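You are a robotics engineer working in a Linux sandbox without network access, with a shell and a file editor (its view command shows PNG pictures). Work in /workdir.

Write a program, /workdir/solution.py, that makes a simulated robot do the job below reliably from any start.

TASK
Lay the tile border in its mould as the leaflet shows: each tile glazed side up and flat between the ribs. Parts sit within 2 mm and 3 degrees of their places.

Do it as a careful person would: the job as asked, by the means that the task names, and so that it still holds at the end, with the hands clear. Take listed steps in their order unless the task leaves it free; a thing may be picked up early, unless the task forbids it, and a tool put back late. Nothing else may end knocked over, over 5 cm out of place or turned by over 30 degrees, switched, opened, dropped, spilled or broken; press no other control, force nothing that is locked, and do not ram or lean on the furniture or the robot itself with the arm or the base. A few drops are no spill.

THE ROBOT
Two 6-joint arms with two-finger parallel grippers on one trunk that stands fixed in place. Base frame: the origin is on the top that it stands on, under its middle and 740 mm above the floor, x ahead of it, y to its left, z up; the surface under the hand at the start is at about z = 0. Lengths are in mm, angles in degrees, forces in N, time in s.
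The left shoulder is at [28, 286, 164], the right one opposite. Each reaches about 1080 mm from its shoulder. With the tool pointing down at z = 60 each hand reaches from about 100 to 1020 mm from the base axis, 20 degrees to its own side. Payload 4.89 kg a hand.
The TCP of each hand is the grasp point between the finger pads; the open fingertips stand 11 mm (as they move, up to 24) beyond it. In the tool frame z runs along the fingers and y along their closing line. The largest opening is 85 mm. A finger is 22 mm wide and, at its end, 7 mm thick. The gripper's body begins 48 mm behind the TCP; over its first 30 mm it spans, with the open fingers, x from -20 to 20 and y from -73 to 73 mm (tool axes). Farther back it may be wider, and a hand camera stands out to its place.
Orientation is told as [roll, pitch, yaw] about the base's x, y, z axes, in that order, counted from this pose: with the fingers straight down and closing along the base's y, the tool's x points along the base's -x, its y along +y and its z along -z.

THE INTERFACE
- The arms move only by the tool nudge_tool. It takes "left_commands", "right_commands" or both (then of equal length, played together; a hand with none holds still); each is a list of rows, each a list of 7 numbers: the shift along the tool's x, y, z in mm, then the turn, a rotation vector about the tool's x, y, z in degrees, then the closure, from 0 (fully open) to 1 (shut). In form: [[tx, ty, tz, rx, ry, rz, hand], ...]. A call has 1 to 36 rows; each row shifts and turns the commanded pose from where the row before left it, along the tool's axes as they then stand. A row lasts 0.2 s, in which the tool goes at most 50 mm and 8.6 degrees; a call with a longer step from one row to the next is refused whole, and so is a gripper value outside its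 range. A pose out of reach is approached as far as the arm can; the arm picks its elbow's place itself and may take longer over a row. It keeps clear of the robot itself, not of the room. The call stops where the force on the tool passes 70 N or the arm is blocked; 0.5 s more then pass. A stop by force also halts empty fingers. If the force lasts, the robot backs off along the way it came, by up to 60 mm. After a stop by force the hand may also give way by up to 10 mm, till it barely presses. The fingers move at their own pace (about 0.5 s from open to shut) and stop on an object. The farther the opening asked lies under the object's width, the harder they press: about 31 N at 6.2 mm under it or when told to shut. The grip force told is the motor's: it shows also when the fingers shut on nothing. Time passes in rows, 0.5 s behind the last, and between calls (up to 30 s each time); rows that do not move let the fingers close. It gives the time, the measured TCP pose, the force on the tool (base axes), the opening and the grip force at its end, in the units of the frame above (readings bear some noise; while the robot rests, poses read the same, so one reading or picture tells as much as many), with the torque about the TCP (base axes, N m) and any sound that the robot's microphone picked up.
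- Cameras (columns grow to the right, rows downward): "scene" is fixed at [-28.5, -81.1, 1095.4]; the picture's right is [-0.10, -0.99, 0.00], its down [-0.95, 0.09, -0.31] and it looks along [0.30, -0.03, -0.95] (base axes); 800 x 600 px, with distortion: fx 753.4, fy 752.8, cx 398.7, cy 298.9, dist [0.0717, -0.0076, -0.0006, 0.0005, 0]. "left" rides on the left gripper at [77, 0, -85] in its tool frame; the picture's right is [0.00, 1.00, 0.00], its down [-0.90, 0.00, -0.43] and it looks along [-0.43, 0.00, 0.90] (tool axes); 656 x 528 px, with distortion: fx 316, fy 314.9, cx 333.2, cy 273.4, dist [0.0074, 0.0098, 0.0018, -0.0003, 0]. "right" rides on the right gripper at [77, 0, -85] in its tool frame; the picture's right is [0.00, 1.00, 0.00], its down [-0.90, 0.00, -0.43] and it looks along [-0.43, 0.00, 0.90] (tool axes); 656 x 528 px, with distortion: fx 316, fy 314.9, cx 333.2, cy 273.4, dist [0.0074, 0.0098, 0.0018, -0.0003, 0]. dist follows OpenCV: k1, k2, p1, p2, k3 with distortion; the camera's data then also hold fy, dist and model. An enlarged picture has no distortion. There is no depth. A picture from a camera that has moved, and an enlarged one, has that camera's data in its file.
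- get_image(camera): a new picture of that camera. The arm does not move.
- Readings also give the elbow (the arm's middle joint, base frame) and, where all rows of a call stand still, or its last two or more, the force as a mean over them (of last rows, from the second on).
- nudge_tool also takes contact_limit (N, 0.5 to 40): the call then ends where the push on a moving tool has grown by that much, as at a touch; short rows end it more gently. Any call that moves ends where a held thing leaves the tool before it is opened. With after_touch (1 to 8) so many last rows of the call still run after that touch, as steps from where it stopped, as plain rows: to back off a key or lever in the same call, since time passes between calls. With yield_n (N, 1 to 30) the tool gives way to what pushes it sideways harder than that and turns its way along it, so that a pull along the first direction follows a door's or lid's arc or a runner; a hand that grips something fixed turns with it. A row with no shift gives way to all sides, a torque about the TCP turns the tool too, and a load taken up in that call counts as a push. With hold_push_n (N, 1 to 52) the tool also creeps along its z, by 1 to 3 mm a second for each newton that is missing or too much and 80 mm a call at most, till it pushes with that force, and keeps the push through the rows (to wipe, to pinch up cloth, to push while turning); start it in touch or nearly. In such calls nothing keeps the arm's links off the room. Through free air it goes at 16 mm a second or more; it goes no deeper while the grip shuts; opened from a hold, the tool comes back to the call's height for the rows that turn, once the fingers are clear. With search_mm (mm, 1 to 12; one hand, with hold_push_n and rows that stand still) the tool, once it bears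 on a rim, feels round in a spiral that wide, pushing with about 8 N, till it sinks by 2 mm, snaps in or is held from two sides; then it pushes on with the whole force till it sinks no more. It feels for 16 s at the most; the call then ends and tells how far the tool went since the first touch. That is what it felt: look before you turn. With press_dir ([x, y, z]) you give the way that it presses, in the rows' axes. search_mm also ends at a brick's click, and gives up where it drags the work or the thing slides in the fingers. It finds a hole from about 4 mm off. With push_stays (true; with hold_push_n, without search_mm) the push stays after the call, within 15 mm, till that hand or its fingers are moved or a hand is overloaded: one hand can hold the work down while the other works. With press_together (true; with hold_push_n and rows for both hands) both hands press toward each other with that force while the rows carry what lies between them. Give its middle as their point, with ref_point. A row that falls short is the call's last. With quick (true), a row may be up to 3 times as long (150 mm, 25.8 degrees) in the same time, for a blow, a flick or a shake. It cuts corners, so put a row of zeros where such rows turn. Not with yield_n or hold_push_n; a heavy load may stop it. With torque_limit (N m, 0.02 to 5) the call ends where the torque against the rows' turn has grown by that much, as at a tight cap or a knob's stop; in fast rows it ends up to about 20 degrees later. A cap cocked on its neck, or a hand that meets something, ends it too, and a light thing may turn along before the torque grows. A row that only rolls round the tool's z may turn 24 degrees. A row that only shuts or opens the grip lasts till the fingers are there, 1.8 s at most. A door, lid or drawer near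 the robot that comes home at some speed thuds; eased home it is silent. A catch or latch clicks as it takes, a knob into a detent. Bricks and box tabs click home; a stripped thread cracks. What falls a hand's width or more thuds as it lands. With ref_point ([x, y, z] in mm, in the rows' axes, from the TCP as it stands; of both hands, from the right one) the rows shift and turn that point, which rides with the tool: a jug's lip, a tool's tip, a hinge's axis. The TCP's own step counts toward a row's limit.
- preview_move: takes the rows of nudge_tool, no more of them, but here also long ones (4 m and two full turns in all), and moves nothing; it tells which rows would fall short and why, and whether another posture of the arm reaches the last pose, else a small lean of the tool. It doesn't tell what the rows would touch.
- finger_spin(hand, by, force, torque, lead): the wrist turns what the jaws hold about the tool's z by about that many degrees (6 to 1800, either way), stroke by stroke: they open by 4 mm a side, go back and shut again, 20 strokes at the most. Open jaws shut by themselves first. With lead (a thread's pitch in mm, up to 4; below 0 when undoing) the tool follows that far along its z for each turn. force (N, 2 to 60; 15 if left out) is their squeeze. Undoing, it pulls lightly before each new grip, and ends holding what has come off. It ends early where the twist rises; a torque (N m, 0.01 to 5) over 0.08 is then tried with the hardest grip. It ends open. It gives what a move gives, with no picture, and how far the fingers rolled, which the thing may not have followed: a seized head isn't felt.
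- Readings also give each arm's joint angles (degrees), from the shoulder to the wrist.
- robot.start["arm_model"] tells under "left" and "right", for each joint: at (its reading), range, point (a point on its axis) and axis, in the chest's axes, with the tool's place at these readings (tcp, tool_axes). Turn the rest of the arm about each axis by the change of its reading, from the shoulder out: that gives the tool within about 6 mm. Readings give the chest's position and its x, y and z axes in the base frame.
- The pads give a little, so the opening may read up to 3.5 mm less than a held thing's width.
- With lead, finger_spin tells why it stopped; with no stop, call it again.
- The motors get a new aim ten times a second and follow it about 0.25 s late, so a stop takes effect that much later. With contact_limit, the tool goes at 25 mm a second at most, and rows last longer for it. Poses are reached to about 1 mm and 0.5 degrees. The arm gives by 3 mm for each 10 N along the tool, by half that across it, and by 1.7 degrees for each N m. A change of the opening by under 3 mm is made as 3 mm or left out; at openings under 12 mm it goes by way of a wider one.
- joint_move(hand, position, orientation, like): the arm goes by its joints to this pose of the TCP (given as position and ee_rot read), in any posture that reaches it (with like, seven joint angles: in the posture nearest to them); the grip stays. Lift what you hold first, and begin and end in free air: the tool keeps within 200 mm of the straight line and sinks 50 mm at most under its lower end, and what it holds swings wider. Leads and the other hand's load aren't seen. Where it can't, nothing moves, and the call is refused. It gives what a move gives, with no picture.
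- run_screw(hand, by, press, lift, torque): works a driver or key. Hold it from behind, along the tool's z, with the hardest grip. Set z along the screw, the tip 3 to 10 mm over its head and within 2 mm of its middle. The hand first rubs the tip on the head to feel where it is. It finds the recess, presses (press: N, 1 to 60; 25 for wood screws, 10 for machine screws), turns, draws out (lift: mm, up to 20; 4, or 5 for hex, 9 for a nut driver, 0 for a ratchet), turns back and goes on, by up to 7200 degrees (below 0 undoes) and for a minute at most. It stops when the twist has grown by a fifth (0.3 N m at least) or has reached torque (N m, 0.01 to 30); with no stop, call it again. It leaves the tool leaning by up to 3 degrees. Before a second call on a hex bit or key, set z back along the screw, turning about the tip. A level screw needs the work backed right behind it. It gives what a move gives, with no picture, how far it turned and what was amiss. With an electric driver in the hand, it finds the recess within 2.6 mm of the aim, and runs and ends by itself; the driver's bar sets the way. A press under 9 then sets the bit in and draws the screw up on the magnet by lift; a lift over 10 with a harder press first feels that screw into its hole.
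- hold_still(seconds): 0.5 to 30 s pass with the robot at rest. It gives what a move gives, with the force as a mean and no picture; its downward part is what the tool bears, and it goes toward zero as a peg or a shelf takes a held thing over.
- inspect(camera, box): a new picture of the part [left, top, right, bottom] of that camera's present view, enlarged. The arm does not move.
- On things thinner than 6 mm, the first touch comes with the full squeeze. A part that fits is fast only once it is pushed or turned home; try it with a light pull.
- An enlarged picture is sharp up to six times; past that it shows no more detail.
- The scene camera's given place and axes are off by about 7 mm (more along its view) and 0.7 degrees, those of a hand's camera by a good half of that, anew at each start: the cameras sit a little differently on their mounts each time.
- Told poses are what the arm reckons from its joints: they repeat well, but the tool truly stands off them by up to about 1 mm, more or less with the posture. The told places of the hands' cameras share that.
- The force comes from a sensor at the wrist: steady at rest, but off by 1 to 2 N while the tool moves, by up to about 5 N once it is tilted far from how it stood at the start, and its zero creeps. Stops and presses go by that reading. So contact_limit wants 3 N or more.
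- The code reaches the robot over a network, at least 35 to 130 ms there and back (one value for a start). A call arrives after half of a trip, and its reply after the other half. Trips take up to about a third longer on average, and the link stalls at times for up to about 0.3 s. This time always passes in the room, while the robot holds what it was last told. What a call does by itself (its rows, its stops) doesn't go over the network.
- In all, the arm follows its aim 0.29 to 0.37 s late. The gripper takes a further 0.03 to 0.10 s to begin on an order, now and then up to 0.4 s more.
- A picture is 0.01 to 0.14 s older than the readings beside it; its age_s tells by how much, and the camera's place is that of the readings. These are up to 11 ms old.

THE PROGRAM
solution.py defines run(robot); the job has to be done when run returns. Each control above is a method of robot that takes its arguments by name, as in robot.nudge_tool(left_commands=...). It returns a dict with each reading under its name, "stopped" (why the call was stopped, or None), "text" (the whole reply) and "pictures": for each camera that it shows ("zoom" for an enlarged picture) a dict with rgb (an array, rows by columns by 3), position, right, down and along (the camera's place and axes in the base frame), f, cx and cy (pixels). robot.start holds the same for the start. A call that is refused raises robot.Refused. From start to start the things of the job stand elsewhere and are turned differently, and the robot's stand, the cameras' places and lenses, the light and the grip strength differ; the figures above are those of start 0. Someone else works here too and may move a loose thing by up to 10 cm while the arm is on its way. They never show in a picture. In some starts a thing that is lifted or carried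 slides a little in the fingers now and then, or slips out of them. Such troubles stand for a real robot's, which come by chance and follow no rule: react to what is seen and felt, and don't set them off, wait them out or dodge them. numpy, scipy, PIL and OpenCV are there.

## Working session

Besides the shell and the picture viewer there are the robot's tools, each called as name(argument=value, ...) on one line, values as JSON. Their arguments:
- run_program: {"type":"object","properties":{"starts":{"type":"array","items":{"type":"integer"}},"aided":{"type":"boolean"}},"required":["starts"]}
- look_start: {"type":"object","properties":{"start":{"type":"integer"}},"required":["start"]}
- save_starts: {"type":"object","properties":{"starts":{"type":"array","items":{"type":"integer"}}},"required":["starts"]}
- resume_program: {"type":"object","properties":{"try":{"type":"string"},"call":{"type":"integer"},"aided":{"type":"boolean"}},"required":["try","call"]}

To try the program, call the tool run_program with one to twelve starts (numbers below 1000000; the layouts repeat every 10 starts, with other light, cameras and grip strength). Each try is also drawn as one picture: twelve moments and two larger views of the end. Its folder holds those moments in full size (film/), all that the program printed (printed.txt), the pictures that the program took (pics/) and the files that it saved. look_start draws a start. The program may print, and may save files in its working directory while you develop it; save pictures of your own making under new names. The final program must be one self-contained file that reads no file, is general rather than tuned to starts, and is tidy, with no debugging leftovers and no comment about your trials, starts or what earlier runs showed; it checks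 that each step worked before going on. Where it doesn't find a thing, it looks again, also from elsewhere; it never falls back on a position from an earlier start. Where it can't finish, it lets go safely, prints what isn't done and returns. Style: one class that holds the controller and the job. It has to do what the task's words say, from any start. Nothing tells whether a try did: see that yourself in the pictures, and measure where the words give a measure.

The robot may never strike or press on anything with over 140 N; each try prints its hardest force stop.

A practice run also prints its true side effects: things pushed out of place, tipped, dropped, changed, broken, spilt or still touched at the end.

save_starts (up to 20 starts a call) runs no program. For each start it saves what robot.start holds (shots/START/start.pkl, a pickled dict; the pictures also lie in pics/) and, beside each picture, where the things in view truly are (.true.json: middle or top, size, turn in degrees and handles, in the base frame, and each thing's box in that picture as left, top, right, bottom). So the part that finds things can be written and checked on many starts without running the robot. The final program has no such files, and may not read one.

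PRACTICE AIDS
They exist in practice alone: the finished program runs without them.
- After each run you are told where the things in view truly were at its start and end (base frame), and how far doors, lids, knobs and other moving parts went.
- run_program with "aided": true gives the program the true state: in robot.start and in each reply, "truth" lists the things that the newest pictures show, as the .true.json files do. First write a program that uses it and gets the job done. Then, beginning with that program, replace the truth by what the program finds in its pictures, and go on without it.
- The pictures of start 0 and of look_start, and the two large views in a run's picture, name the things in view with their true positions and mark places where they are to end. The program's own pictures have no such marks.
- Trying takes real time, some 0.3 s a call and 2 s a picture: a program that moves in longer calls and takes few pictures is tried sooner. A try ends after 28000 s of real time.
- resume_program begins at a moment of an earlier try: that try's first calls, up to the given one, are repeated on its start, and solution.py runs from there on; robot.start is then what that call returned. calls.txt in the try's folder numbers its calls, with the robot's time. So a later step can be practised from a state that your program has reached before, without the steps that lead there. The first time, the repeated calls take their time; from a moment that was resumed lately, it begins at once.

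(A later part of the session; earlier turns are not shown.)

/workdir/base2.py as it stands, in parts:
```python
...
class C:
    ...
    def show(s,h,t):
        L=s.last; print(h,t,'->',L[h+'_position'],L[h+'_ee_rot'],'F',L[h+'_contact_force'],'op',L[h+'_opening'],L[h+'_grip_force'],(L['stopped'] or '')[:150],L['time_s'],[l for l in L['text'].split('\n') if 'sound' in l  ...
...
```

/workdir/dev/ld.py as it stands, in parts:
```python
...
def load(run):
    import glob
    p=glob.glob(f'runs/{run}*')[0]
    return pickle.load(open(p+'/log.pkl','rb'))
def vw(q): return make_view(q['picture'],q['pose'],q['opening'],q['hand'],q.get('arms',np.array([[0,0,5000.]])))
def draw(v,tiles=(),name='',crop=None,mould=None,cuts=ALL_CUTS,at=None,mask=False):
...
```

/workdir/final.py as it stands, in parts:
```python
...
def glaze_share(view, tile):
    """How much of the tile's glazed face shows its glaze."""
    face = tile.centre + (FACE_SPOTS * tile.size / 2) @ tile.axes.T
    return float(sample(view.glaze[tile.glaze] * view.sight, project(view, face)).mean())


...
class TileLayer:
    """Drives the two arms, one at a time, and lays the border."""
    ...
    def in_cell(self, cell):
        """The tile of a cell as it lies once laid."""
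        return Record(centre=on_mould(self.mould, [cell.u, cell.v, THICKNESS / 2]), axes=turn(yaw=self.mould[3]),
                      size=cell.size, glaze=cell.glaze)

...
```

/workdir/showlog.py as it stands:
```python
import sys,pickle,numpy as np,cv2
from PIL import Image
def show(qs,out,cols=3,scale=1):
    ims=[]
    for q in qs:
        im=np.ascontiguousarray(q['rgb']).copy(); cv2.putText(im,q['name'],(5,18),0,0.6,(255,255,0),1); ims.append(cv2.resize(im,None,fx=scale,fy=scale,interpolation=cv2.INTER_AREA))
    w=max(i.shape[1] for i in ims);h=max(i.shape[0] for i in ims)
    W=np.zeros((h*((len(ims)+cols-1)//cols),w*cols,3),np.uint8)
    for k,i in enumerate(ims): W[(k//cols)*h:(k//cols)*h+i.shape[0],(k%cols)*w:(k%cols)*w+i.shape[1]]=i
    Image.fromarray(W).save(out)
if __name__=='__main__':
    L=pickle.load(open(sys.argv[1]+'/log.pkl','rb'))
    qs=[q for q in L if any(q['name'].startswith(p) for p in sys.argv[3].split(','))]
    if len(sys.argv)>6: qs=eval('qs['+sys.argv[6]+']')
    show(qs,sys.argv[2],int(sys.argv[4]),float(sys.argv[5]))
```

run_program(starts=[20,21,22,23,24,25,26,27,28,29,30,31])

```text
start 20: the program ran to its end; ended at 633 s after 513 calls; force stops 0; side effects: none; picture: runs/013_start20/film.png
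truly, at the start (base frame, mm): mosaic mould middle [243.0, 14.0, 16.0], turned -91.0 degrees; square yellow tile middle [348.0, 288.0, 15.0], turned -91.0 degrees; narrow red tile middle [256.0, -221.0, 15.0], turned -91.0 degrees; square green tile middle [262.0, 209.0, 15.0], turned -91.0 degrees; narrow brown tile middle [342.0, -167.0, 15.0], turned -91.0 degrees; narrow red tile middle [170.0, -275.0, 15.0], turned -91.0 degrees; narrow green tile middle [172.0, -165.0, 15.0], turned -91.0 degrees; square brown tile middle [347.0, 208.0, 15.0], turned -91.0 degrees; narrow red tile middle [340.0, -277.0, 15.0], turned -91.0 degrees; narrow black tile middle [171.0, -220.0, 15.0], turned -91.0 degrees; narrow green tile middle [245.0, -154.0, 15.0], turned 75.0 degrees; square yellow tile middle [263.0, 289.0, 15.0], turned -91.0 degrees; narrow red tile middle [341.0, -222.0, 15.0], turned -91.0 degrees; narrow yellow tile middle [255.0, -276.0, 15.0], turned -91.0 degrees; leaflet middle [545.0, -452.0, 133.0], turned -95.0 degrees; white work board middle [259.0, 14.0, 5.0], turned -91.0 degrees
truly, at the end (base frame, mm): mosaic mould middle [243.0, 14.0, 16.0], turned -91.0 degrees; square yellow tile middle [277.0, 118.0, 25.0], turned -91.0 degrees; narrow red tile middle [224.0, 54.0, 25.0], turned -92.0 degrees; square green tile middle [276.0, 40.0, 25.0], turned -91.0 degrees; narrow brown tile middle [275.0, 2.0, 25.0], turned -91.0 degrees; narrow red tile middle [222.0, -76.0, 25.0], turned -90.0 degrees; narrow green tile middle [225.0, 131.0, 25.0], turned -91.0 degrees; square black tile middle [274.0, -90.0, 25.0], turned 179.0 degrees; narrow green tile middle [223.0, 2.0, 25.0], turned 90.0 degrees; square brown tile middle [224.0,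 93.0, 25.0], turned -91.0 degrees; narrow red tile middle [274.0, -25.0, 25.0], turned -91.0 degrees; narrow black tile middle [223.0, 28.0, 25.0], turned -91.0 degrees; narrow green tile middle [274.0, -51.0, 25.0], turned 89.0 degrees; square yellow tile middle [223.0, -37.0, 25.0], turned -91.0 degrees; narrow red tile middle [276.0, 79.0, 25.0], turned -91.0 degrees; narrow yellow tile middle [222.0, -102.0, 25.0], turned -91.0 degrees
scans 3 seats 15 shifts 7 lost 0 real 1318 cpu 44

start 21: the program ran to its end; ended at 630 s after 497 calls; force stops 0; side effects: none; picture: runs/013_start21/film.png
truly, at the start (base frame, mm): mosaic mould middle [244.0, 13.0, 16.0], turned -92.0 degrees; square yellow tile middle [353.0, 285.0, 15.0], turned -92.0 degrees; narrow red tile middle [252.0, -222.0, 15.0], turned -92.0 degrees; square green tile middle [266.0, 207.0, 15.0], turned -92.0 degrees; narrow brown tile middle [351.0, -164.0, 15.0], turned 179.0 degrees; narrow red tile middle [165.0, -275.0, 15.0], turned -92.0 degrees; narrow green tile middle [169.0, -165.0, 15.0], turned -92.0 degrees; square brown tile middle [351.0, 205.0, 15.0], turned -92.0 degrees; narrow red tile middle [335.0, -280.0, 15.0], turned -92.0 degrees; narrow black tile middle [167.0, -220.0, 15.0], turned -92.0 degrees; narrow green tile middle [254.0, -167.0, 15.0], turned -92.0 degrees; square yellow tile middle [268.0, 287.0, 15.0], turned -92.0 degrees; narrow red tile middle [337.0, -225.0, 15.0], turned -92.0 degrees; narrow yellow tile middle [250.0, -277.0, 15.0], turned -92.0 degrees; leaflet middle [550.0, -428.0, 133.0], turned -85.0 degrees
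truly, at the end (base frame, mm): mosaic mould middle [244.0, 13.0, 16.0], turned -92.0 degrees; square yellow tile middle [279.0, 116.0, 25.0], turned -92.0 degrees; narrow red tile middle [225.0, 52.0, 25.0], turned -92.0 degrees; square green tile middle [276.0, 38.0, 25.0], turned -92.0 degrees; narrow brown tile middle [276.0, -1.0, 25.0], turned -91.0 degrees; narrow red tile middle [221.0, -77.0, 25.0], turned -92.0 degrees; square black tile middle [272.0, -91.0, 25.0], turned -92.0 degrees; narrow green tile middle [223.0, 1.0, 25.0], turned -92.0 degrees; square brown tile middle [226.0, 92.0, 25.0], turned -92.0 degrees; narrow red tile middle [274.0, -27.0, 25.0], turned -92.0 degrees; narrow black tile middle [224.0, 27.0, 25.0], turned -91.0 degrees; narrow green tile middle [273.0, -52.0, 25.0], turned -92.0 degrees; square yellow tile middle [222.0, -38.0, 25.0], turned -92.0 degrees; narrow red tile middle [277.0, 78.0, 25.0], turned -92.0 degrees; narrow yellow tile middle [220.0, -103.0, 25.0], turned -91.0 degrees; leaflet middle [550.0, -428.0, 133.0], turned -85.0 degrees
scans 2 seats 15 shifts 7 lost 0 real 1323 cpu 38

start 22: the program ran to its end; ended at 633 s after 514 calls; force stops 0; side effects: none; picture: runs/013_start22/film.png
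truly, at the start (base frame, mm): mosaic mould middle [255.0, 26.0, 16.0], turned -89.0 degrees; square yellow tile middle [358.0, 318.0, 15.0], turned -154.0 degrees; narrow red tile middle [277.0, -209.0, 15.0], turned -89.0 degrees; square green tile middle [266.0, 221.0, 15.0], turned -89.0 degrees; narrow brown tile middle [375.0, -140.0, 15.0], turned 21.0 degrees; narrow red tile middle [194.0, -266.0, 15.0], turned -89.0 degrees; narrow green tile middle [191.0, -156.0, 15.0], turned -89.0 degrees; square black tile middle [179.0, 299.0, 15.0], turned -89.0 degrees; narrow green tile middle [181.0, 219.0, 15.0], turned -89.0 degrees; square brown tile middle [347.0, 236.0, 15.0], turned 103.0 degrees; narrow red tile middle [364.0, -261.0, 15.0], turned -89.0 degrees; narrow black tile middle [192.0, -211.0, 15.0], turned -89.0 degrees; narrow green tile middle [276.0, -154.0, 15.0], turned -89.0 degrees; square yellow tile middle [264.0, 301.0, 15.0], turned -89.0 degrees; narrow red tile middle [362.0, -206.0, 15.0], turned -89.0 degrees; narrow yellow tile middle [279.0, -264.0, 15.0], turned -89.0 degrees
truly, at the end (base frame, mm): mosaic mould middle [256.0, 26.0, 16.0], turned -89.0 degrees; square yellow tile middle [285.0, 131.0, 25.0], turned -89.0 degrees; narrow red tile middle [235.0, 64.0, 25.0], turned -88.0 degrees; square green tile middle [287.0, 53.0, 25.0], turned -89.0 degrees; narrow brown tile middle [288.0, 14.0, 25.0], turned 92.0 degrees; narrow red tile middle [238.0, -65.0, 25.0], turned -88.0 degrees; narrow green tile middle [232.0, 143.0, 25.0], turned -89.0 degrees; square black tile middle [290.0, -77.0, 25.0], turned -89.0 degrees; narrow green tile middle [236.0, 12.0, 25.0], turned -89.0 degrees; square brown tile middle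 [233.0, 104.0, 25.0], turned 91.0 degrees; narrow red tile middle [289.0, -12.0, 25.0], turned -89.0 degrees; narrow black tile middle [236.0, 39.0, 25.0], turned -89.0 degrees; narrow green tile middle [289.0, -38.0, 25.0], turned -88.0 degrees; square yellow tile middle [237.0, -26.0, 25.0], turned -88.0 degrees; narrow red tile middle [286.0, 92.0, 25.0], turned -88.0 degrees; narrow yellow tile middle [239.0, -91.0, 25.0], turned -88.0 degrees
scans 2 seats 15 shifts 5 lost 0 real 1415 cpu 38

start 23: the program ran to its end; ended at 632 s after 498 calls; force stops 0; side effects: none; picture: runs/013_start23/film.png
truly, at the start (base frame, mm): mosaic mould middle [246.0, 20.0, 16.0], turned -92.0 degrees; square yellow tile middle [344.0, 295.0, 15.0], turned -141.0 degrees; narrow red tile middle [252.0, -216.0, 15.0], turned -92.0 degrees; square green tile middle [270.0, 214.0, 15.0], turned -92.0 degrees; narrow brown tile middle [339.0, -164.0, 15.0], turned -92.0 degrees; narrow red tile middle [165.0, -267.0, 15.0], turned -92.0 degrees; narrow green tile middle [169.0, -157.0, 15.0], turned -92.0 degrees; square black tile middle [188.0, 297.0, 15.0], turned -92.0 degrees; narrow green tile middle [169.0, 217.0, 15.0], turned -84.0 degrees; square brown tile middle [355.0, 210.0, 15.0], turned -92.0 degrees; narrow red tile middle [335.0, -274.0, 15.0], turned -92.0 degrees; narrow black tile middle [167.0, -212.0, 15.0], turned -92.0 degrees; narrow green tile middle [254.0, -161.0, 15.0], turned -92.0 degrees; square yellow tile middle [273.0, 294.0, 15.0], turned -92.0 degrees; narrow red tile middle [323.0, -205.0, 15.0], turned 74.0 degrees; narrow yellow tile middle [250.0, -271.0, 15.0], turned -92.0 degrees
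truly, at the end (base frame, mm): mosaic mould middle [246.0, 20.0, 16.0], turned -92.0 degrees; square yellow tile middle [282.0, 123.0, 25.0], turned -93.0 degrees; narrow red tile middle [228.0, 59.0, 25.0], turned -93.0 degrees; square green tile middle [279.0, 45.0, 25.0], turned -93.0 degrees; narrow brown tile middle [277.0, 6.0, 25.0], turned -92.0 degrees; narrow red tile middle [222.0, -70.0, 25.0], turned -93.0 degrees; narrow green tile middle [231.0, 137.0, 25.0], turned -92.0 degrees; square black tile middle [274.0, -85.0, 25.0], turned -92.0 degrees; narrow green tile middle [225.0, 7.0, 25.0], turned -92.0 degrees; square brown tile middle [230.0, 98.0, 25.0], turned -92.0 degrees; narrow red tile middle [277.0, -20.0, 25.0], turned -92.0 degrees; narrow black tile middle [226.0, 33.0, 25.0], turned -93.0 degrees; narrow green tile middle [275.0, -46.0, 25.0], turned -92.0 degrees; square yellow tile middle [224.0, -31.0, 25.0], turned -92.0 degrees; narrow red tile middle [281.0, 83.0, 25.0], turned 88.0 degrees; narrow yellow tile middle [221.0, -97.0, 25.0], turned -92.0 degrees
scans 3 seats 15 shifts 6 lost 0 real 1381 cpu 43

start 24: the program ran to its end; ended at 660 s after 512 calls; force stops 0; side effects: none; picture: runs/013_start24/film.png
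truly, at the start (base frame, mm): mosaic mould middle [239.0, 14.0, 16.0], turned -91.0 degrees; square yellow tile middle [346.0, 287.0, 15.0], turned -91.0 degrees; narrow red tile middle [251.0, -221.0, 15.0], turned -91.0 degrees; square green tile middle [255.0, 201.0, 15.0], turned -40.0 degrees; narrow brown tile middle [337.0, -168.0, 15.0], turned -91.0 degrees; narrow red tile middle [165.0, -274.0, 15.0], turned -91.0 degrees; narrow green tile middle [167.0, -164.0, 15.0], turned -91.0 degrees; square brown tile middle [344.0, 207.0, 15.0], turned -91.0 degrees; narrow red tile middle [335.0, -278.0, 15.0], turned -91.0 degrees; narrow black tile middle [166.0, -219.0, 15.0], turned -91.0 degrees; narrow green tile middle [252.0, -166.0, 15.0], turned -91.0 degrees; square yellow tile middle [261.0, 289.0, 15.0], turned -91.0 degrees; narrow red tile middle [346.0, -223.0, 15.0], turned -132.0 degrees; narrow yellow tile middle [250.0, -276.0, 15.0], turned -91.0 degrees; leaflet middle [545.0, -331.0, 133.0], turned -95.0 degrees
truly, at the end (base frame, mm): mosaic mould middle [240.0, 14.0, 16.0], turned -91.0 degrees; square yellow tile middle [274.0, 118.0, 25.0], turned -92.0 degrees; narrow red tile middle [220.0, 54.0, 25.0], turned -90.0 degrees; square green tile middle [272.0, 40.0, 25.0], turned -1.0 degrees; narrow brown tile middle [272.0, 1.0, 25.0], turned -91.0 degrees; narrow red tile middle [218.0, -76.0, 25.0], turned -91.0 degrees; narrow green tile middle [222.0, 132.0, 25.0], turned -91.0 degrees; square black tile middle [270.0, -90.0, 25.0], turned -91.0 degrees; narrow green tile middle [219.0, 2.0, 25.0], turned -91.0 degrees; square brown tile middle [221.0, 93.0, 25.0], turned -91.0 degrees; narrow red tile middle [271.0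, -25.0, 25.0], turned -91.0 degrees; narrow black tile middle [220.0, 28.0, 25.0], turned -91.0 degrees; narrow green tile middle [270.0, -51.0, 25.0], turned -91.0 degrees; square yellow tile middle [219.0, -37.0, 25.0], turned -2.0 degrees; narrow red tile middle [273.0, 78.0, 25.0], turned -91.0 degrees; narrow yellow tile middle [217.0, -102.0, 25.0], turned -91.0 degrees
scans 3 seats 15 shifts 7 lost 0 real 1380 cpu 43

start 25: the program ran to its end; ended at 568 s after 462 calls; force stops 0; side effects: none; picture: runs/013_start25/film.png
truly, at the start (base frame, mm): mosaic mould middle [256.0, 125.0, 16.0], turned -93.0 degrees; square yellow tile middle [362.0, 386.0, 15.0], turned 41.0 degrees; narrow red tile middle [258.0, -110.0, 15.0], turned -93.0 degrees; square green tile middle [283.0, 319.0, 15.0], turned -93.0 degrees; narrow brown tile middle [346.0, -60.0, 15.0], turned -93.0 degrees; narrow red tile middle [170.0, -160.0, 15.0], turned -93.0 degrees; narrow green tile middle [176.0, -50.0, 15.0], turned -93.0 degrees; square black tile middle [203.0, 404.0, 15.0], turned -93.0 degrees; square brown tile middle [368.0, 314.0, 15.0], turned -93.0 degrees; narrow red tile middle [340.0, -170.0, 15.0], turned -93.0 degrees; narrow black tile middle [173.0, -105.0, 15.0], turned -93.0 degrees; narrow green tile middle [261.0, -55.0, 15.0], turned -93.0 degrees; square yellow tile middle [288.0, 399.0, 15.0], turned -93.0 degrees; narrow red tile middle [343.0, -115.0, 15.0], turned -93.0 degrees; narrow yellow tile middle [255.0, -165.0, 15.0], turned -93.0 degrees; leaflet middle [544.0, -257.0, 133.0], turned -91.0 degrees
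truly, at the end (base frame, mm): mosaic mould middle [256.0, 126.0, 16.0], turned -93.0 degrees; square yellow tile middle [294.0, 228.0, 25.0], turned 87.0 degrees; narrow red tile middle [238.0, 166.0, 25.0], turned -93.0 degrees; square green tile middle [290.0, 150.0, 25.0], turned -93.0 degrees; narrow brown tile middle [288.0, 111.0, 25.0], turned -93.0 degrees; narrow red tile middle [230.0, 36.0, 25.0], turned -93.0 degrees; narrow green tile middle [243.0, 244.0, 25.0], turned -93.0 degrees; square black tile middle [282.0, 20.0, 25.0], turned -3.0 degrees; narrow green tile middle [235.0, 114.0, 25.0], turned -93.0 degrees; square brown tile middle [241.0, 205.0, 25.0], turned -93.0 degrees; narrow red tile middle [286.0, 85.0, 25.0], turned -93.0 degrees; narrow black tile middle [237.0, 140.0, 25.0], turned -93.0 degrees; narrow green tile middle [285.0, 59.0, 25.0], turned -94.0 degrees; square yellow tile middle [233.0, 75.0, 25.0], turned -3.0 degrees; narrow red tile middle [292.0, 189.0, 25.0], turned -94.0 degrees; narrow yellow tile middle [229.0, 10.0, 25.0], turned -94.0 degrees
scans 2 seats 15 shifts 4 lost 0 real 1207 cpu 35

start 26: the program ran to its end; ended at 558 s after 479 calls; force stops 0; side effects: none; picture: runs/013_start26/film.png
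truly, at the start (base frame, mm): mosaic mould middle [253.0, 20.0, 16.0], turned -90.0 degrees; square yellow tile middle [354.0, 295.0, 15.0], turned -90.0 degrees; narrow red tile middle [268.0, -215.0, 15.0], turned -90.0 degrees; square green tile middle [253.0, 213.0, 15.0], turned -84.0 degrees; narrow brown tile middle [353.0, -160.0, 15.0], turned -90.0 degrees; narrow red tile middle [183.0, -269.0, 15.0], turned -90.0 degrees; narrow green tile middle [183.0, -159.0, 15.0], turned -90.0 degrees; square black tile middle [197.0, 300.0, 15.0], turned 153.0 degrees; narrow green tile middle [184.0, 216.0, 15.0], turned -90.0 degrees; square brown tile middle [354.0, 215.0, 15.0], turned -90.0 degrees; narrow red tile middle [353.0, -270.0, 15.0], turned -90.0 degrees; narrow black tile middle [183.0, -214.0, 15.0], turned -90.0 degrees; narrow green tile middle [268.0, -160.0, 15.0], turned -90.0 degrees; square yellow tile middle [269.0, 295.0, 15.0], turned -90.0 degrees; narrow red tile middle [353.0, -215.0, 15.0], turned -90.0 degrees; narrow yellow tile middle [268.0, -270.0, 15.0], turned -90.0 degrees
truly, at the end (base frame, mm): mosaic mould middle [253.0, 21.0, 16.0], turned -90.0 degrees; square yellow tile middle [285.0, 125.0, 25.0], turned -90.0 degrees; narrow red tile middle [233.0, 59.0, 25.0], turned -90.0 degrees; square green tile middle [285.0, 47.0, 25.0], turned -90.0 degrees; narrow brown tile middle [284.0, 8.0, 25.0], turned -90.0 degrees; narrow red tile middle [233.0, -70.0, 25.0], turned -90.0 degrees; narrow green tile middle [233.0, 137.0, 25.0], turned -90.0 degrees; square black tile middle [284.0, -83.0, 25.0], turned 180.0 degrees; narrow green tile middle [233.0, 7.0, 25.0], turned -90.0 degrees; square brown tile middle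 [233.0, 99.0, 25.0], turned -90.0 degrees; narrow red tile middle [285.0, -18.0, 25.0], turned -90.0 degrees; narrow black tile middle [233.0, 34.0, 25.0], turned -90.0 degrees; narrow green tile middle [285.0, -44.0, 25.0], turned -90.0 degrees; square yellow tile middle [233.0, -31.0, 25.0], turned -90.0 degrees; narrow red tile middle [285.0, 86.0, 25.0], turned -90.0 degrees; narrow yellow tile middle [233.0, -96.0, 25.0], turned -91.0 degrees
scans 2 seats 15 shifts 5 lost 0 real 1173 cpu 35

start 27: the program ran to its end; ended at 622 s after 530 calls; force stops 0; side effects: none; picture: runs/013_start27/film.png
truly, at the start (base frame, mm): mosaic mould middle [246.0, 22.0, 16.0], turned -93.0 degrees; square yellow tile middle [362.0, 291.0, 15.0], turned -93.0 degrees; narrow red tile middle [263.0, -230.0, 15.0], turned -86.0 degrees; square green tile middle [273.0, 216.0, 15.0], turned -93.0 degrees; narrow brown tile middle [337.0, -163.0, 15.0], turned -93.0 degrees; narrow red tile middle [161.0, -264.0, 15.0], turned -93.0 degrees; narrow green tile middle [167.0, -154.0, 15.0], turned -93.0 degrees; square black tile middle [204.0, 276.0, 15.0], turned 21.0 degrees; narrow green tile middle [188.0, 220.0, 15.0], turned -93.0 degrees; square brown tile middle [376.0, 225.0, 15.0], turned 176.0 degrees; narrow red tile middle [330.0, -273.0, 15.0], turned -93.0 degrees; narrow black tile middle [164.0, -209.0, 15.0], turned -93.0 degrees; narrow green tile middle [252.0, -159.0, 15.0], turned -93.0 degrees; square yellow tile middle [277.0, 296.0, 15.0], turned -93.0 degrees; narrow red tile middle [334.0, -218.0, 15.0], turned -93.0 degrees; narrow yellow tile middle [246.0, -269.0, 15.0], turned -93.0 degrees
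truly, at the end (base frame, mm): mosaic mould middle [246.0, 22.0, 16.0], turned -93.0 degrees; square yellow tile middle [283.0, 124.0, 25.0], turned -93.0 degrees; narrow red tile middle [228.0, 62.0, 25.0], turned -93.0 degrees; square green tile middle [280.0, 46.0, 25.0], turned -93.0 degrees; narrow brown tile middle [277.0, 7.0, 25.0], turned 87.0 degrees; narrow red tile middle [221.0, -68.0, 25.0], turned -93.0 degrees; narrow green tile middle [232.0, 140.0, 25.0], turned -93.0 degrees; square black tile middle [272.0, -84.0, 25.0], turned -3.0 degrees; narrow green tile middle [225.0, 10.0, 25.0], turned -93.0 degrees; square brown tile middle [230.0, 101.0, 25.0], turned 177.0 degrees; narrow red tile middle [276.0, -18.0, 25.0], turned -93.0 degrees; narrow black tile middle [227.0, 36.0, 25.0], turned -94.0 degrees; narrow green tile middle [275.0, -45.0, 25.0], turned -94.0 degrees; square yellow tile middle [223.0, -29.0, 25.0], turned -93.0 degrees; narrow red tile middle [281.0, 85.0, 25.0], turned -93.0 degrees; narrow yellow tile middle [220.0, -94.0, 25.0], turned -94.0 degrees
scans 3 seats 15 shifts 7 lost 0 real 1317 cpu 45

start 28: the program ran to its end; ended at 751 s after 592 calls; force stops 0; side effects: none; picture: runs/013_start28/film.png
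truly, at the start (base frame, mm): mosaic mould middle [247.0, 19.0, 16.0], turned -93.0 degrees; square yellow tile middle [361.0, 288.0, 15.0], turned -93.0 degrees; narrow red tile middle [252.0, -217.0, 15.0], turned -93.0 degrees; square green tile middle [272.0, 213.0, 15.0], turned -93.0 degrees; narrow brown tile middle [339.0, -166.0, 15.0], turned -93.0 degrees; narrow red tile middle [164.0, -268.0, 15.0], turned -93.0 degrees; narrow green tile middle [169.0, -158.0, 15.0], turned -93.0 degrees; square black tile middle [179.0, 312.0, 15.0], turned 34.0 degrees; narrow green tile middle [187.0, 217.0, 15.0], turned -93.0 degrees; square brown tile middle [357.0, 208.0, 15.0], turned -93.0 degrees; narrow red tile middle [334.0, -276.0, 15.0], turned -93.0 degrees; narrow black tile middle [167.0, -213.0, 15.0], turned -93.0 degrees; narrow green tile middle [254.0, -162.0, 15.0], turned -93.0 degrees; square yellow tile middle [276.0, 293.0, 15.0], turned -93.0 degrees; narrow red tile middle [336.0, -221.0, 15.0], turned -93.0 degrees; narrow yellow tile middle [249.0, -272.0, 15.0], turned -93.0 degrees
truly, at the end (base frame, mm): mosaic mould middle [247.0, 19.0, 16.0], turned -93.0 degrees; square yellow tile middle [284.0, 121.0, 25.0], turned -93.0 degrees; narrow red tile middle [229.0, 59.0, 25.0], turned -93.0 degrees; square green tile middle [280.0, 44.0, 25.0], turned -93.0 degrees; narrow brown tile middle [279.0, 4.0, 25.0], turned -93.0 degrees; narrow red tile middle [222.0, -71.0, 25.0], turned -92.0 degrees; narrow green tile middle [233.0, 137.0, 25.0], turned -93.0 degrees; square black tile middle [274.0, -86.0, 25.0], turned 87.0 degrees; narrow green tile middle [227.0, 6.0, 25.0], turned -93.0 degrees; square brown tile middle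 [231.0, 98.0, 25.0], turned -93.0 degrees; narrow red tile middle [278.0, -22.0, 25.0], turned -93.0 degrees; narrow black tile middle [228.0, 33.0, 25.0], turned -92.0 degrees; narrow green tile middle [276.0, -47.0, 25.0], turned -93.0 degrees; square yellow tile middle [225.0, -32.0, 25.0], turned -93.0 degrees; narrow red tile middle [283.0, 82.0, 25.0], turned 88.0 degrees; narrow yellow tile middle [221.0, -97.0, 25.0], turned -93.0 degrees
scans 6 seats 15 shifts 9 lost 3 real 1646 cpu 68

start 29: the program ran to its end; ended at 609 s after 506 calls; force stops 0; side effects: none; picture: runs/013_start29/film.png
truly, at the start (base frame, mm): mosaic mould middle [251.0, -21.0, 16.0], turned -88.0 degrees; square yellow tile middle [341.0, 258.0, 15.0], turned -88.0 degrees; narrow red tile middle [276.0, -255.0, 15.0], turned -88.0 degrees; square green tile middle [259.0, 175.0, 15.0], turned -88.0 degrees; narrow brown tile middle [359.0, -197.0, 15.0], turned -88.0 degrees; narrow red tile middle [193.0, -313.0, 15.0], turned -88.0 degrees; narrow green tile middle [189.0, -203.0, 15.0], turned -88.0 degrees; square black tile middle [171.0, 251.0, 15.0], turned -88.0 degrees; narrow green tile middle [163.0, 159.0, 15.0], turned 62.0 degrees; square brown tile middle [358.0, 183.0, 15.0], turned -125.0 degrees; narrow red tile middle [363.0, -307.0, 15.0], turned -88.0 degrees; narrow black tile middle [191.0, -258.0, 15.0], turned -88.0 degrees; narrow green tile middle [274.0, -200.0, 15.0], turned -88.0 degrees; square yellow tile middle [256.0, 255.0, 15.0], turned -88.0 degrees; narrow red tile middle [361.0, -252.0, 15.0], turned -88.0 degrees; narrow yellow tile middle [278.0, -310.0, 15.0], turned -88.0 degrees
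truly, at the end (base frame, mm): mosaic mould middle [251.0, -21.0, 16.0], turned -88.0 degrees; square yellow tile middle [279.0, 85.0, 25.0], turned -87.0 degrees; narrow red tile middle [230.0, 17.0, 25.0], turned -87.0 degrees; square green tile middle [282.0, 7.0, 25.0], turned -88.0 degrees; narrow brown tile middle [283.0, -32.0, 25.0], turned -88.0 degrees; narrow red tile middle [234.0, -113.0, 25.0], turned -87.0 degrees; narrow green tile middle [232.0, -35.0, 25.0], turned 92.0 degrees; square black tile middle [287.0, -123.0, 25.0], turned -88.0 degrees; narrow green tile middle [226.0, 95.0, 25.0], turned 92.0 degrees; square brown tile middle [228.0, 56.0, 25.0], turned -88.0 degrees; narrow red tile middle [284.0, -58.0, 25.0], turned -88.0 degrees; narrow black tile middle [231.0, -8.0, 25.0], turned -88.0 degrees; narrow green tile middle [286.0, -84.0, 25.0], turned -88.0 degrees; square yellow tile middle [233.0, -73.0, 25.0], turned -88.0 degrees; narrow red tile middle [281.0, 46.0, 25.0], turned -88.0 degrees; narrow yellow tile middle [235.0, -138.0, 25.0], turned -88.0 degrees
scans 3 seats 15 shifts 6 lost 1 real 1317 cpu 46

start 30: the program ran to its end; ended at 597 s after 488 calls; force stops 0; side effects: none; picture: runs/013_start30/film.png
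truly, at the start (base frame, mm): mosaic mould middle [243.0, 14.0, 16.0], turned -91.0 degrees; square yellow tile middle [348.0, 288.0, 15.0], turned -91.0 degrees; narrow red tile middle [256.0, -221.0, 15.0], turned -91.0 degrees; square green tile middle [262.0, 209.0, 15.0], turned -91.0 degrees; narrow brown tile middle [342.0, -167.0, 15.0], turned -91.0 degrees; narrow red tile middle [170.0, -275.0, 15.0], turned -91.0 degrees; narrow green tile middle [172.0, -165.0, 15.0], turned -91.0 degrees; square black tile middle [192.0, 297.0, 15.0], turned 167.0 degrees; narrow green tile middle [168.0, 219.0, 15.0], turned -41.0 degrees; square brown tile middle [347.0, 208.0, 15.0], turned -91.0 degrees; narrow red tile middle [340.0, -277.0, 15.0], turned -91.0 degrees; narrow black tile middle [171.0, -220.0, 15.0], turned -91.0 degrees; narrow green tile middle [245.0, -154.0, 15.0], turned 75.0 degrees; square yellow tile middle [263.0, 289.0, 15.0], turned -91.0 degrees; narrow red tile middle [341.0, -222.0, 15.0], turned -91.0 degrees; narrow yellow tile middle [255.0, -276.0, 15.0], turned -91.0 degrees
truly, at the end (base frame, mm): mosaic mould middle [243.0, 14.0, 16.0], turned -91.0 degrees; square yellow tile middle [277.0, 118.0, 25.0], turned -91.0 degrees; narrow red tile middle [224.0, 54.0, 25.0], turned -91.0 degrees; square green tile middle [276.0, 40.0, 25.0], turned -91.0 degrees; narrow brown tile middle [276.0, 1.0, 25.0], turned -91.0 degrees; narrow red tile middle [222.0, -76.0, 25.0], turned -91.0 degrees; narrow green tile middle [225.0, 132.0, 25.0], turned -91.0 degrees; square black tile middle [274.0, -90.0, 25.0], turned 179.0 degrees; narrow green tile middle [223.0, 1.0, 25.0], turned 89.0 degrees; square brown tile middle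 [224.0, 93.0, 25.0], turned -91.0 degrees; narrow red tile middle [275.0, -25.0, 25.0], turned -91.0 degrees; narrow black tile middle [223.0, 27.0, 25.0], turned -91.0 degrees; narrow green tile middle [274.0, -50.0, 25.0], turned 89.0 degrees; square yellow tile middle [223.0, -37.0, 25.0], turned -91.0 degrees; narrow red tile middle [276.0, 79.0, 25.0], turned -91.0 degrees; narrow yellow tile middle [222.0, -102.0, 25.0], turned -91.0 degrees
scans 2 seats 15 shifts 6 lost 0 real 1318 cpu 37

start 31: the program ran to its end; ended at 633 s after 519 calls; force stops 0; side effects: none; picture: runs/013_start31/film.png
truly, at the start (base frame, mm): mosaic mould middle [244.0, 13.0, 16.0], turned -92.0 degrees; square yellow tile middle [353.0, 285.0, 15.0], turned -92.0 degrees; narrow red tile middle [252.0, -222.0, 15.0], turned -92.0 degrees; square green tile middle [266.0, 207.0, 15.0], turned -92.0 degrees; narrow brown tile middle [351.0, -164.0, 15.0], turned 179.0 degrees; narrow red tile middle [165.0, -275.0, 15.0], turned -92.0 degrees; narrow green tile middle [169.0, -165.0, 15.0], turned -92.0 degrees; square black tile middle [184.0, 290.0, 15.0], turned -92.0 degrees; square brown tile middle [351.0, 205.0, 15.0], turned -92.0 degrees; narrow red tile middle [335.0, -280.0, 15.0], turned -92.0 degrees; narrow black tile middle [167.0, -220.0, 15.0], turned -92.0 degrees; narrow green tile middle [254.0, -167.0, 15.0], turned -92.0 degrees; square yellow tile middle [268.0, 287.0, 15.0], turned -92.0 degrees; narrow red tile middle [337.0, -225.0, 15.0], turned -92.0 degrees; narrow yellow tile middle [250.0, -277.0, 15.0], turned -92.0 degrees; leaflet middle [550.0, -428.0, 133.0], turned -85.0 degrees
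truly, at the end (base frame, mm): mosaic mould middle [244.0, 13.0, 16.0], turned -92.0 degrees; square yellow tile middle [279.0, 116.0, 25.0], turned -91.0 degrees; narrow red tile middle [226.0, 53.0, 25.0], turned -92.0 degrees; square green tile middle [277.0, 39.0, 25.0], turned -92.0 degrees; narrow brown tile middle [276.0, -1.0, 25.0], turned -92.0 degrees; narrow red tile middle [221.0, -77.0, 25.0], turned -92.0 degrees; narrow green tile middle [228.0, 131.0, 25.0], turned -92.0 degrees; square black tile middle [272.0, -91.0, 25.0], turned -92.0 degrees; narrow green tile middle [223.0, 1.0, 25.0], turned -92.0 degrees; square brown tile middle [226.0, 92.0, 25.0], turned -91.0 degrees; narrow red tile middle [275.0, -26.0, 25.0], turned -92.0 degrees; narrow black tile middle [224.0, 27.0, 25.0], turned -91.0 degrees; narrow green tile middle [274.0, -53.0, 25.0], turned -92.0 degrees; square yellow tile middle [223.0, -38.0, 25.0], turned -92.0 degrees; narrow red tile middle [278.0, 77.0, 25.0], turned -92.0 degrees; narrow yellow tile middle [220.0, -103.0, 25.0], turned -92.0 degrees
scans 4 seats 15 shifts 6 lost 2 real 1338 cpu 51
```

```bash
cd /workdir && ls runs/013_start21 runs/013_start21/film | head -40; for s in 20 21 22 23 24 25 26 27 28 29 30 31; do echo "== $s: $(cat runs/013_start$s/printed.txt | head -3)"; grep -c 'see_held None' runs/013_start$s/trace.txt; grep -E '^> refind|share' runs/013_start$s/trace.txt | cut -c1-140; done
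```

```text
runs/013_start21:
calls.txt
film
film.png
log.pkl
pics
printed.txt
solution.py
states.pkl
trace.txt

runs/013_start21/film:
00_0s.png
01_25s.png
02_61s.png
03_89s.png
04_116s.png
05_149s.png
06_209s.png
07_257s.png
08_324s.png
09_403s.png
10_557s.png
11_630s.png
== 20: scans 3 seats 15 shifts 7 lost 0 real 1318 cpu 44
0
> refind red23 [ 169.7 -274.1   15. ] yaw 89.2 tilt 0.0 e0.65 c0.97 t 523.1
   share yellow 0.75
   share green 0.43
   share brown 0.47
   share yellow 0.5
== 21: scans 2 seats 15 shifts 7 lost 0 real 1323 cpu 38
0
   share yellow 0.88
   share green 0.65
   share brown 0.6
   share yellow 0.69
== 22: scans 2 seats 15 shifts 5 lost 0 real 1415 cpu 38
2
   share yellow 0.62
   share black 0.88
   share green 0.2
   share brown 0.34
   share yellow 0.21
== 23: scans 3 seats 15 shifts 6 lost 0 real 1381 cpu 43
0
> refind green23 [169.9 217.4  15. ] yaw -83.8 tilt 0.0 e0.59 c0.76 t 448.7
   share yellow 0.75
   share black 0.88
   share green 0.86
   share green 0.43
   share brown 0.5
   share yellow 0.43
== 24: scans 3 seats 15 shifts 7 lost 0 real 1380 cpu 43
0
> refind yellow49 [261.3 287.4  15. ] yaw -91.0 tilt 0.0 e0.73 c0.97 t 501.9
   share yellow 0.62
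   share red 0.89
   share black 0.88
   share green 0.36
   share brown 0.52
   share red 0.85
   share yellow 0.38
   share yellow 0.8
== 25: scans 2 seats 15 shifts 4 lost 0 real 1207 cpu 35
0
   share yellow 0.75
   share black 0.87
   share green 0.89
   share green 0.65
   share brown 0.64
   share yellow 0.44
== 26: scans 2 seats 15 shifts 5 lost 0 real 1173 cpu 35
0
   share yellow 0.69
   share green 0.38
   share brown 0.47
   share yellow 0.41
   share yellow 0.9
== 27: scans 3 seats 15 shifts 7 lost 0 real 1317 cpu 45
0
> refind brown23 [ 336.3 -164.    15. ] yaw 87.3 tilt 0.0 e0.66 c0.92 t 186.1
   share yellow 0.75
   share green 0.44
   share brown 0.58
   share yellow 0.44
   share yellow 0.87
== 28: scans 6 seats 15 shifts 9 lost 3 real 1646 cpu 68
0
> refind red23 [ 336.  -222.4   15. ] yaw 87.7 tilt 0.0 e0.67 c0.96 t 141.5
   share yellow 0.75
   share black 0.75
   share green 0.89
   share green 0.34
   share yellow 0.56
   share yellow 0.83
== 29: scans 3 seats 15 shifts 6 lost 1 real 1317 cpu 46
0
   share yellow 0.62
   share red 0.9
   share black 0.88
   share green 0.35
   share brown 0.59
   share red 0.89
   share yellow 0.19
   share yellow 0.76
== 30: scans 2 seats 15 shifts 6 lost 0 real 1318 cpu 37
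0
   share yellow 0.62
   share black 0.81
   share green 0.32
   share brown 0.55
   share yellow 0.25
== 31: scans 4 seats 15 shifts 6 lost 2 real 1338 cpu 51
1
   share black 0.75
   share green 0.44
   share red 0.83
   share yellow 0.79
```

View /workdir/runs/013_start21/film.png

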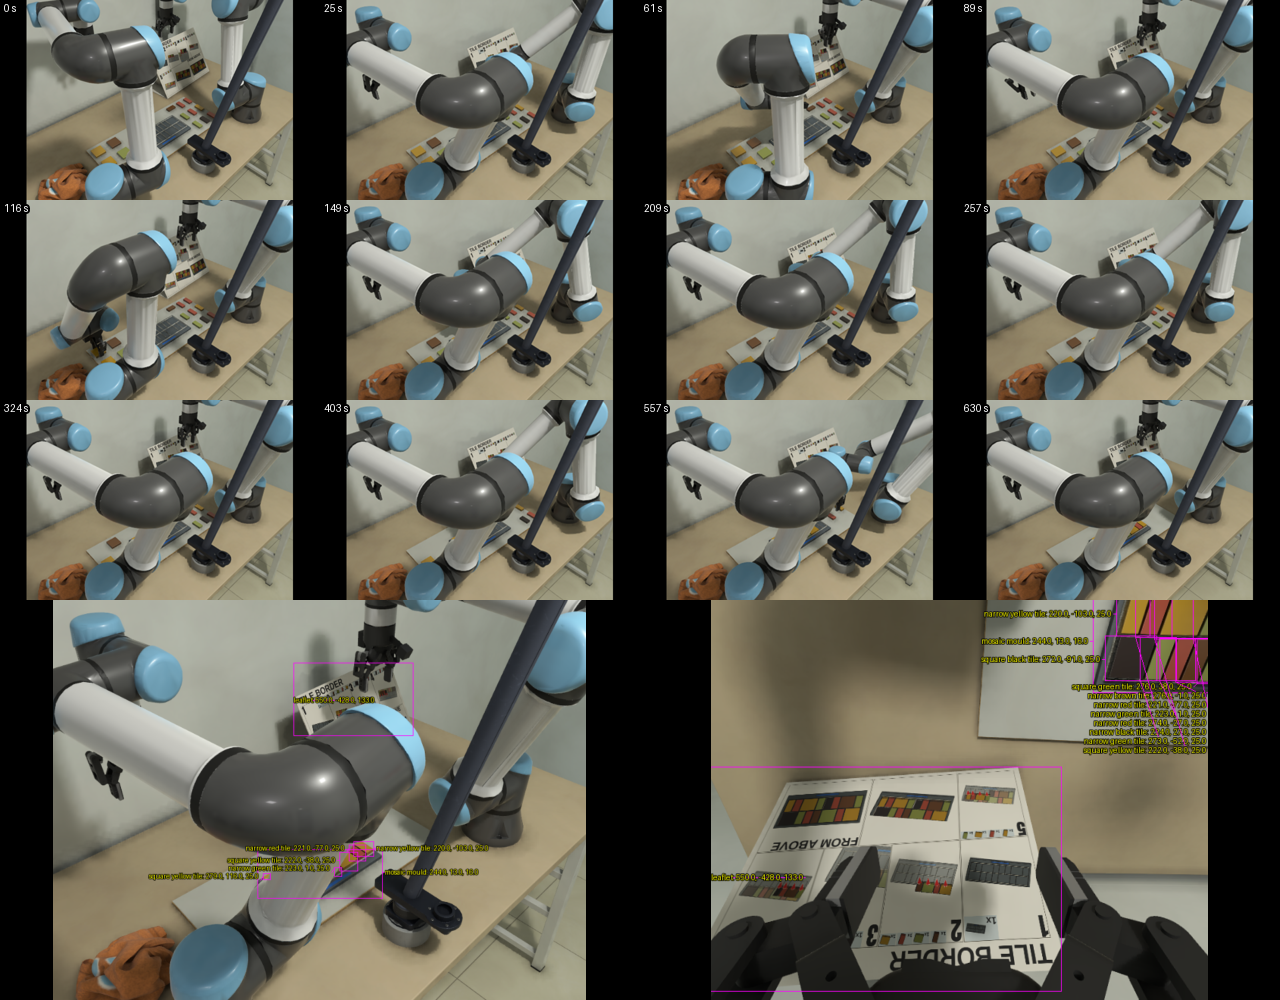

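```bash
cd /workdir && cat > dev/a12.py <<'E'
from ld import *
import glob
out=[]
for s in sys.argv[2:]:
    run=f'{sys.argv[1]}_start{s}'
    L,FN=load(run); S=pickle.load(open(f'runs/{run}/states.pkl','rb')); st=pickle.loads(S[max(S)])
    T=TileLayer.__new__(TileLayer); vars(T).update(st)
    V=[vw(q) for q in L[-3:]]
    sh=np.array([[glaze_share(v,T.in_cell(c)) for c in T.cells] for v in V])
    tr=open(f'runs/{run}/trace.txt').read().split('> check_border')[0]
    print(run,'border best-of-3 min',sh.max(0).min().round(2),'second min',np.sort(sh,0)[1].min().round(2),'| seat shares',[l.split()[1:] for l in tr.split('\n') if l.startswith('   share')])
    out.append(draw(V[1],name=s,crop=420,at=T.mould[:3]))
showlog.show(out,'my/a.png',4,1.0)
E
python dev/a12.py 013 20 21 22 23 24 25 26 27 28 29 30 31
```

```text
013_start20 border best-of-3 min 1.0 second min 0.89 | seat shares []
013_start21 border best-of-3 min 1.0 second min 0.98 | seat shares []
013_start22 border best-of-3 min 1.0 second min 0.88 | seat shares []
013_start23 border best-of-3 min 1.0 second min 0.81 | seat shares []
013_start24 border best-of-3 min 1.0 second min 0.84 | seat shares []
013_start25 border best-of-3 min 1.0 second min 0.89 | seat shares []
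013_start26 border best-of-3 min 1.0 second min 0.9 | seat shares []
013_start27 border best-of-3 min 1.0 second min 0.9 | seat shares []
013_start28 border best-of-3 min 1.0 second min 0.87 | seat shares []
013_start29 border best-of-3 min 1.0 second min 0.78 | seat shares []
013_start30 border best-of-3 min 1.0 second min 0.91 | seat shares []
013_start31 border best-of-3 min 1.0 second min 0.87 | seat shares []
```

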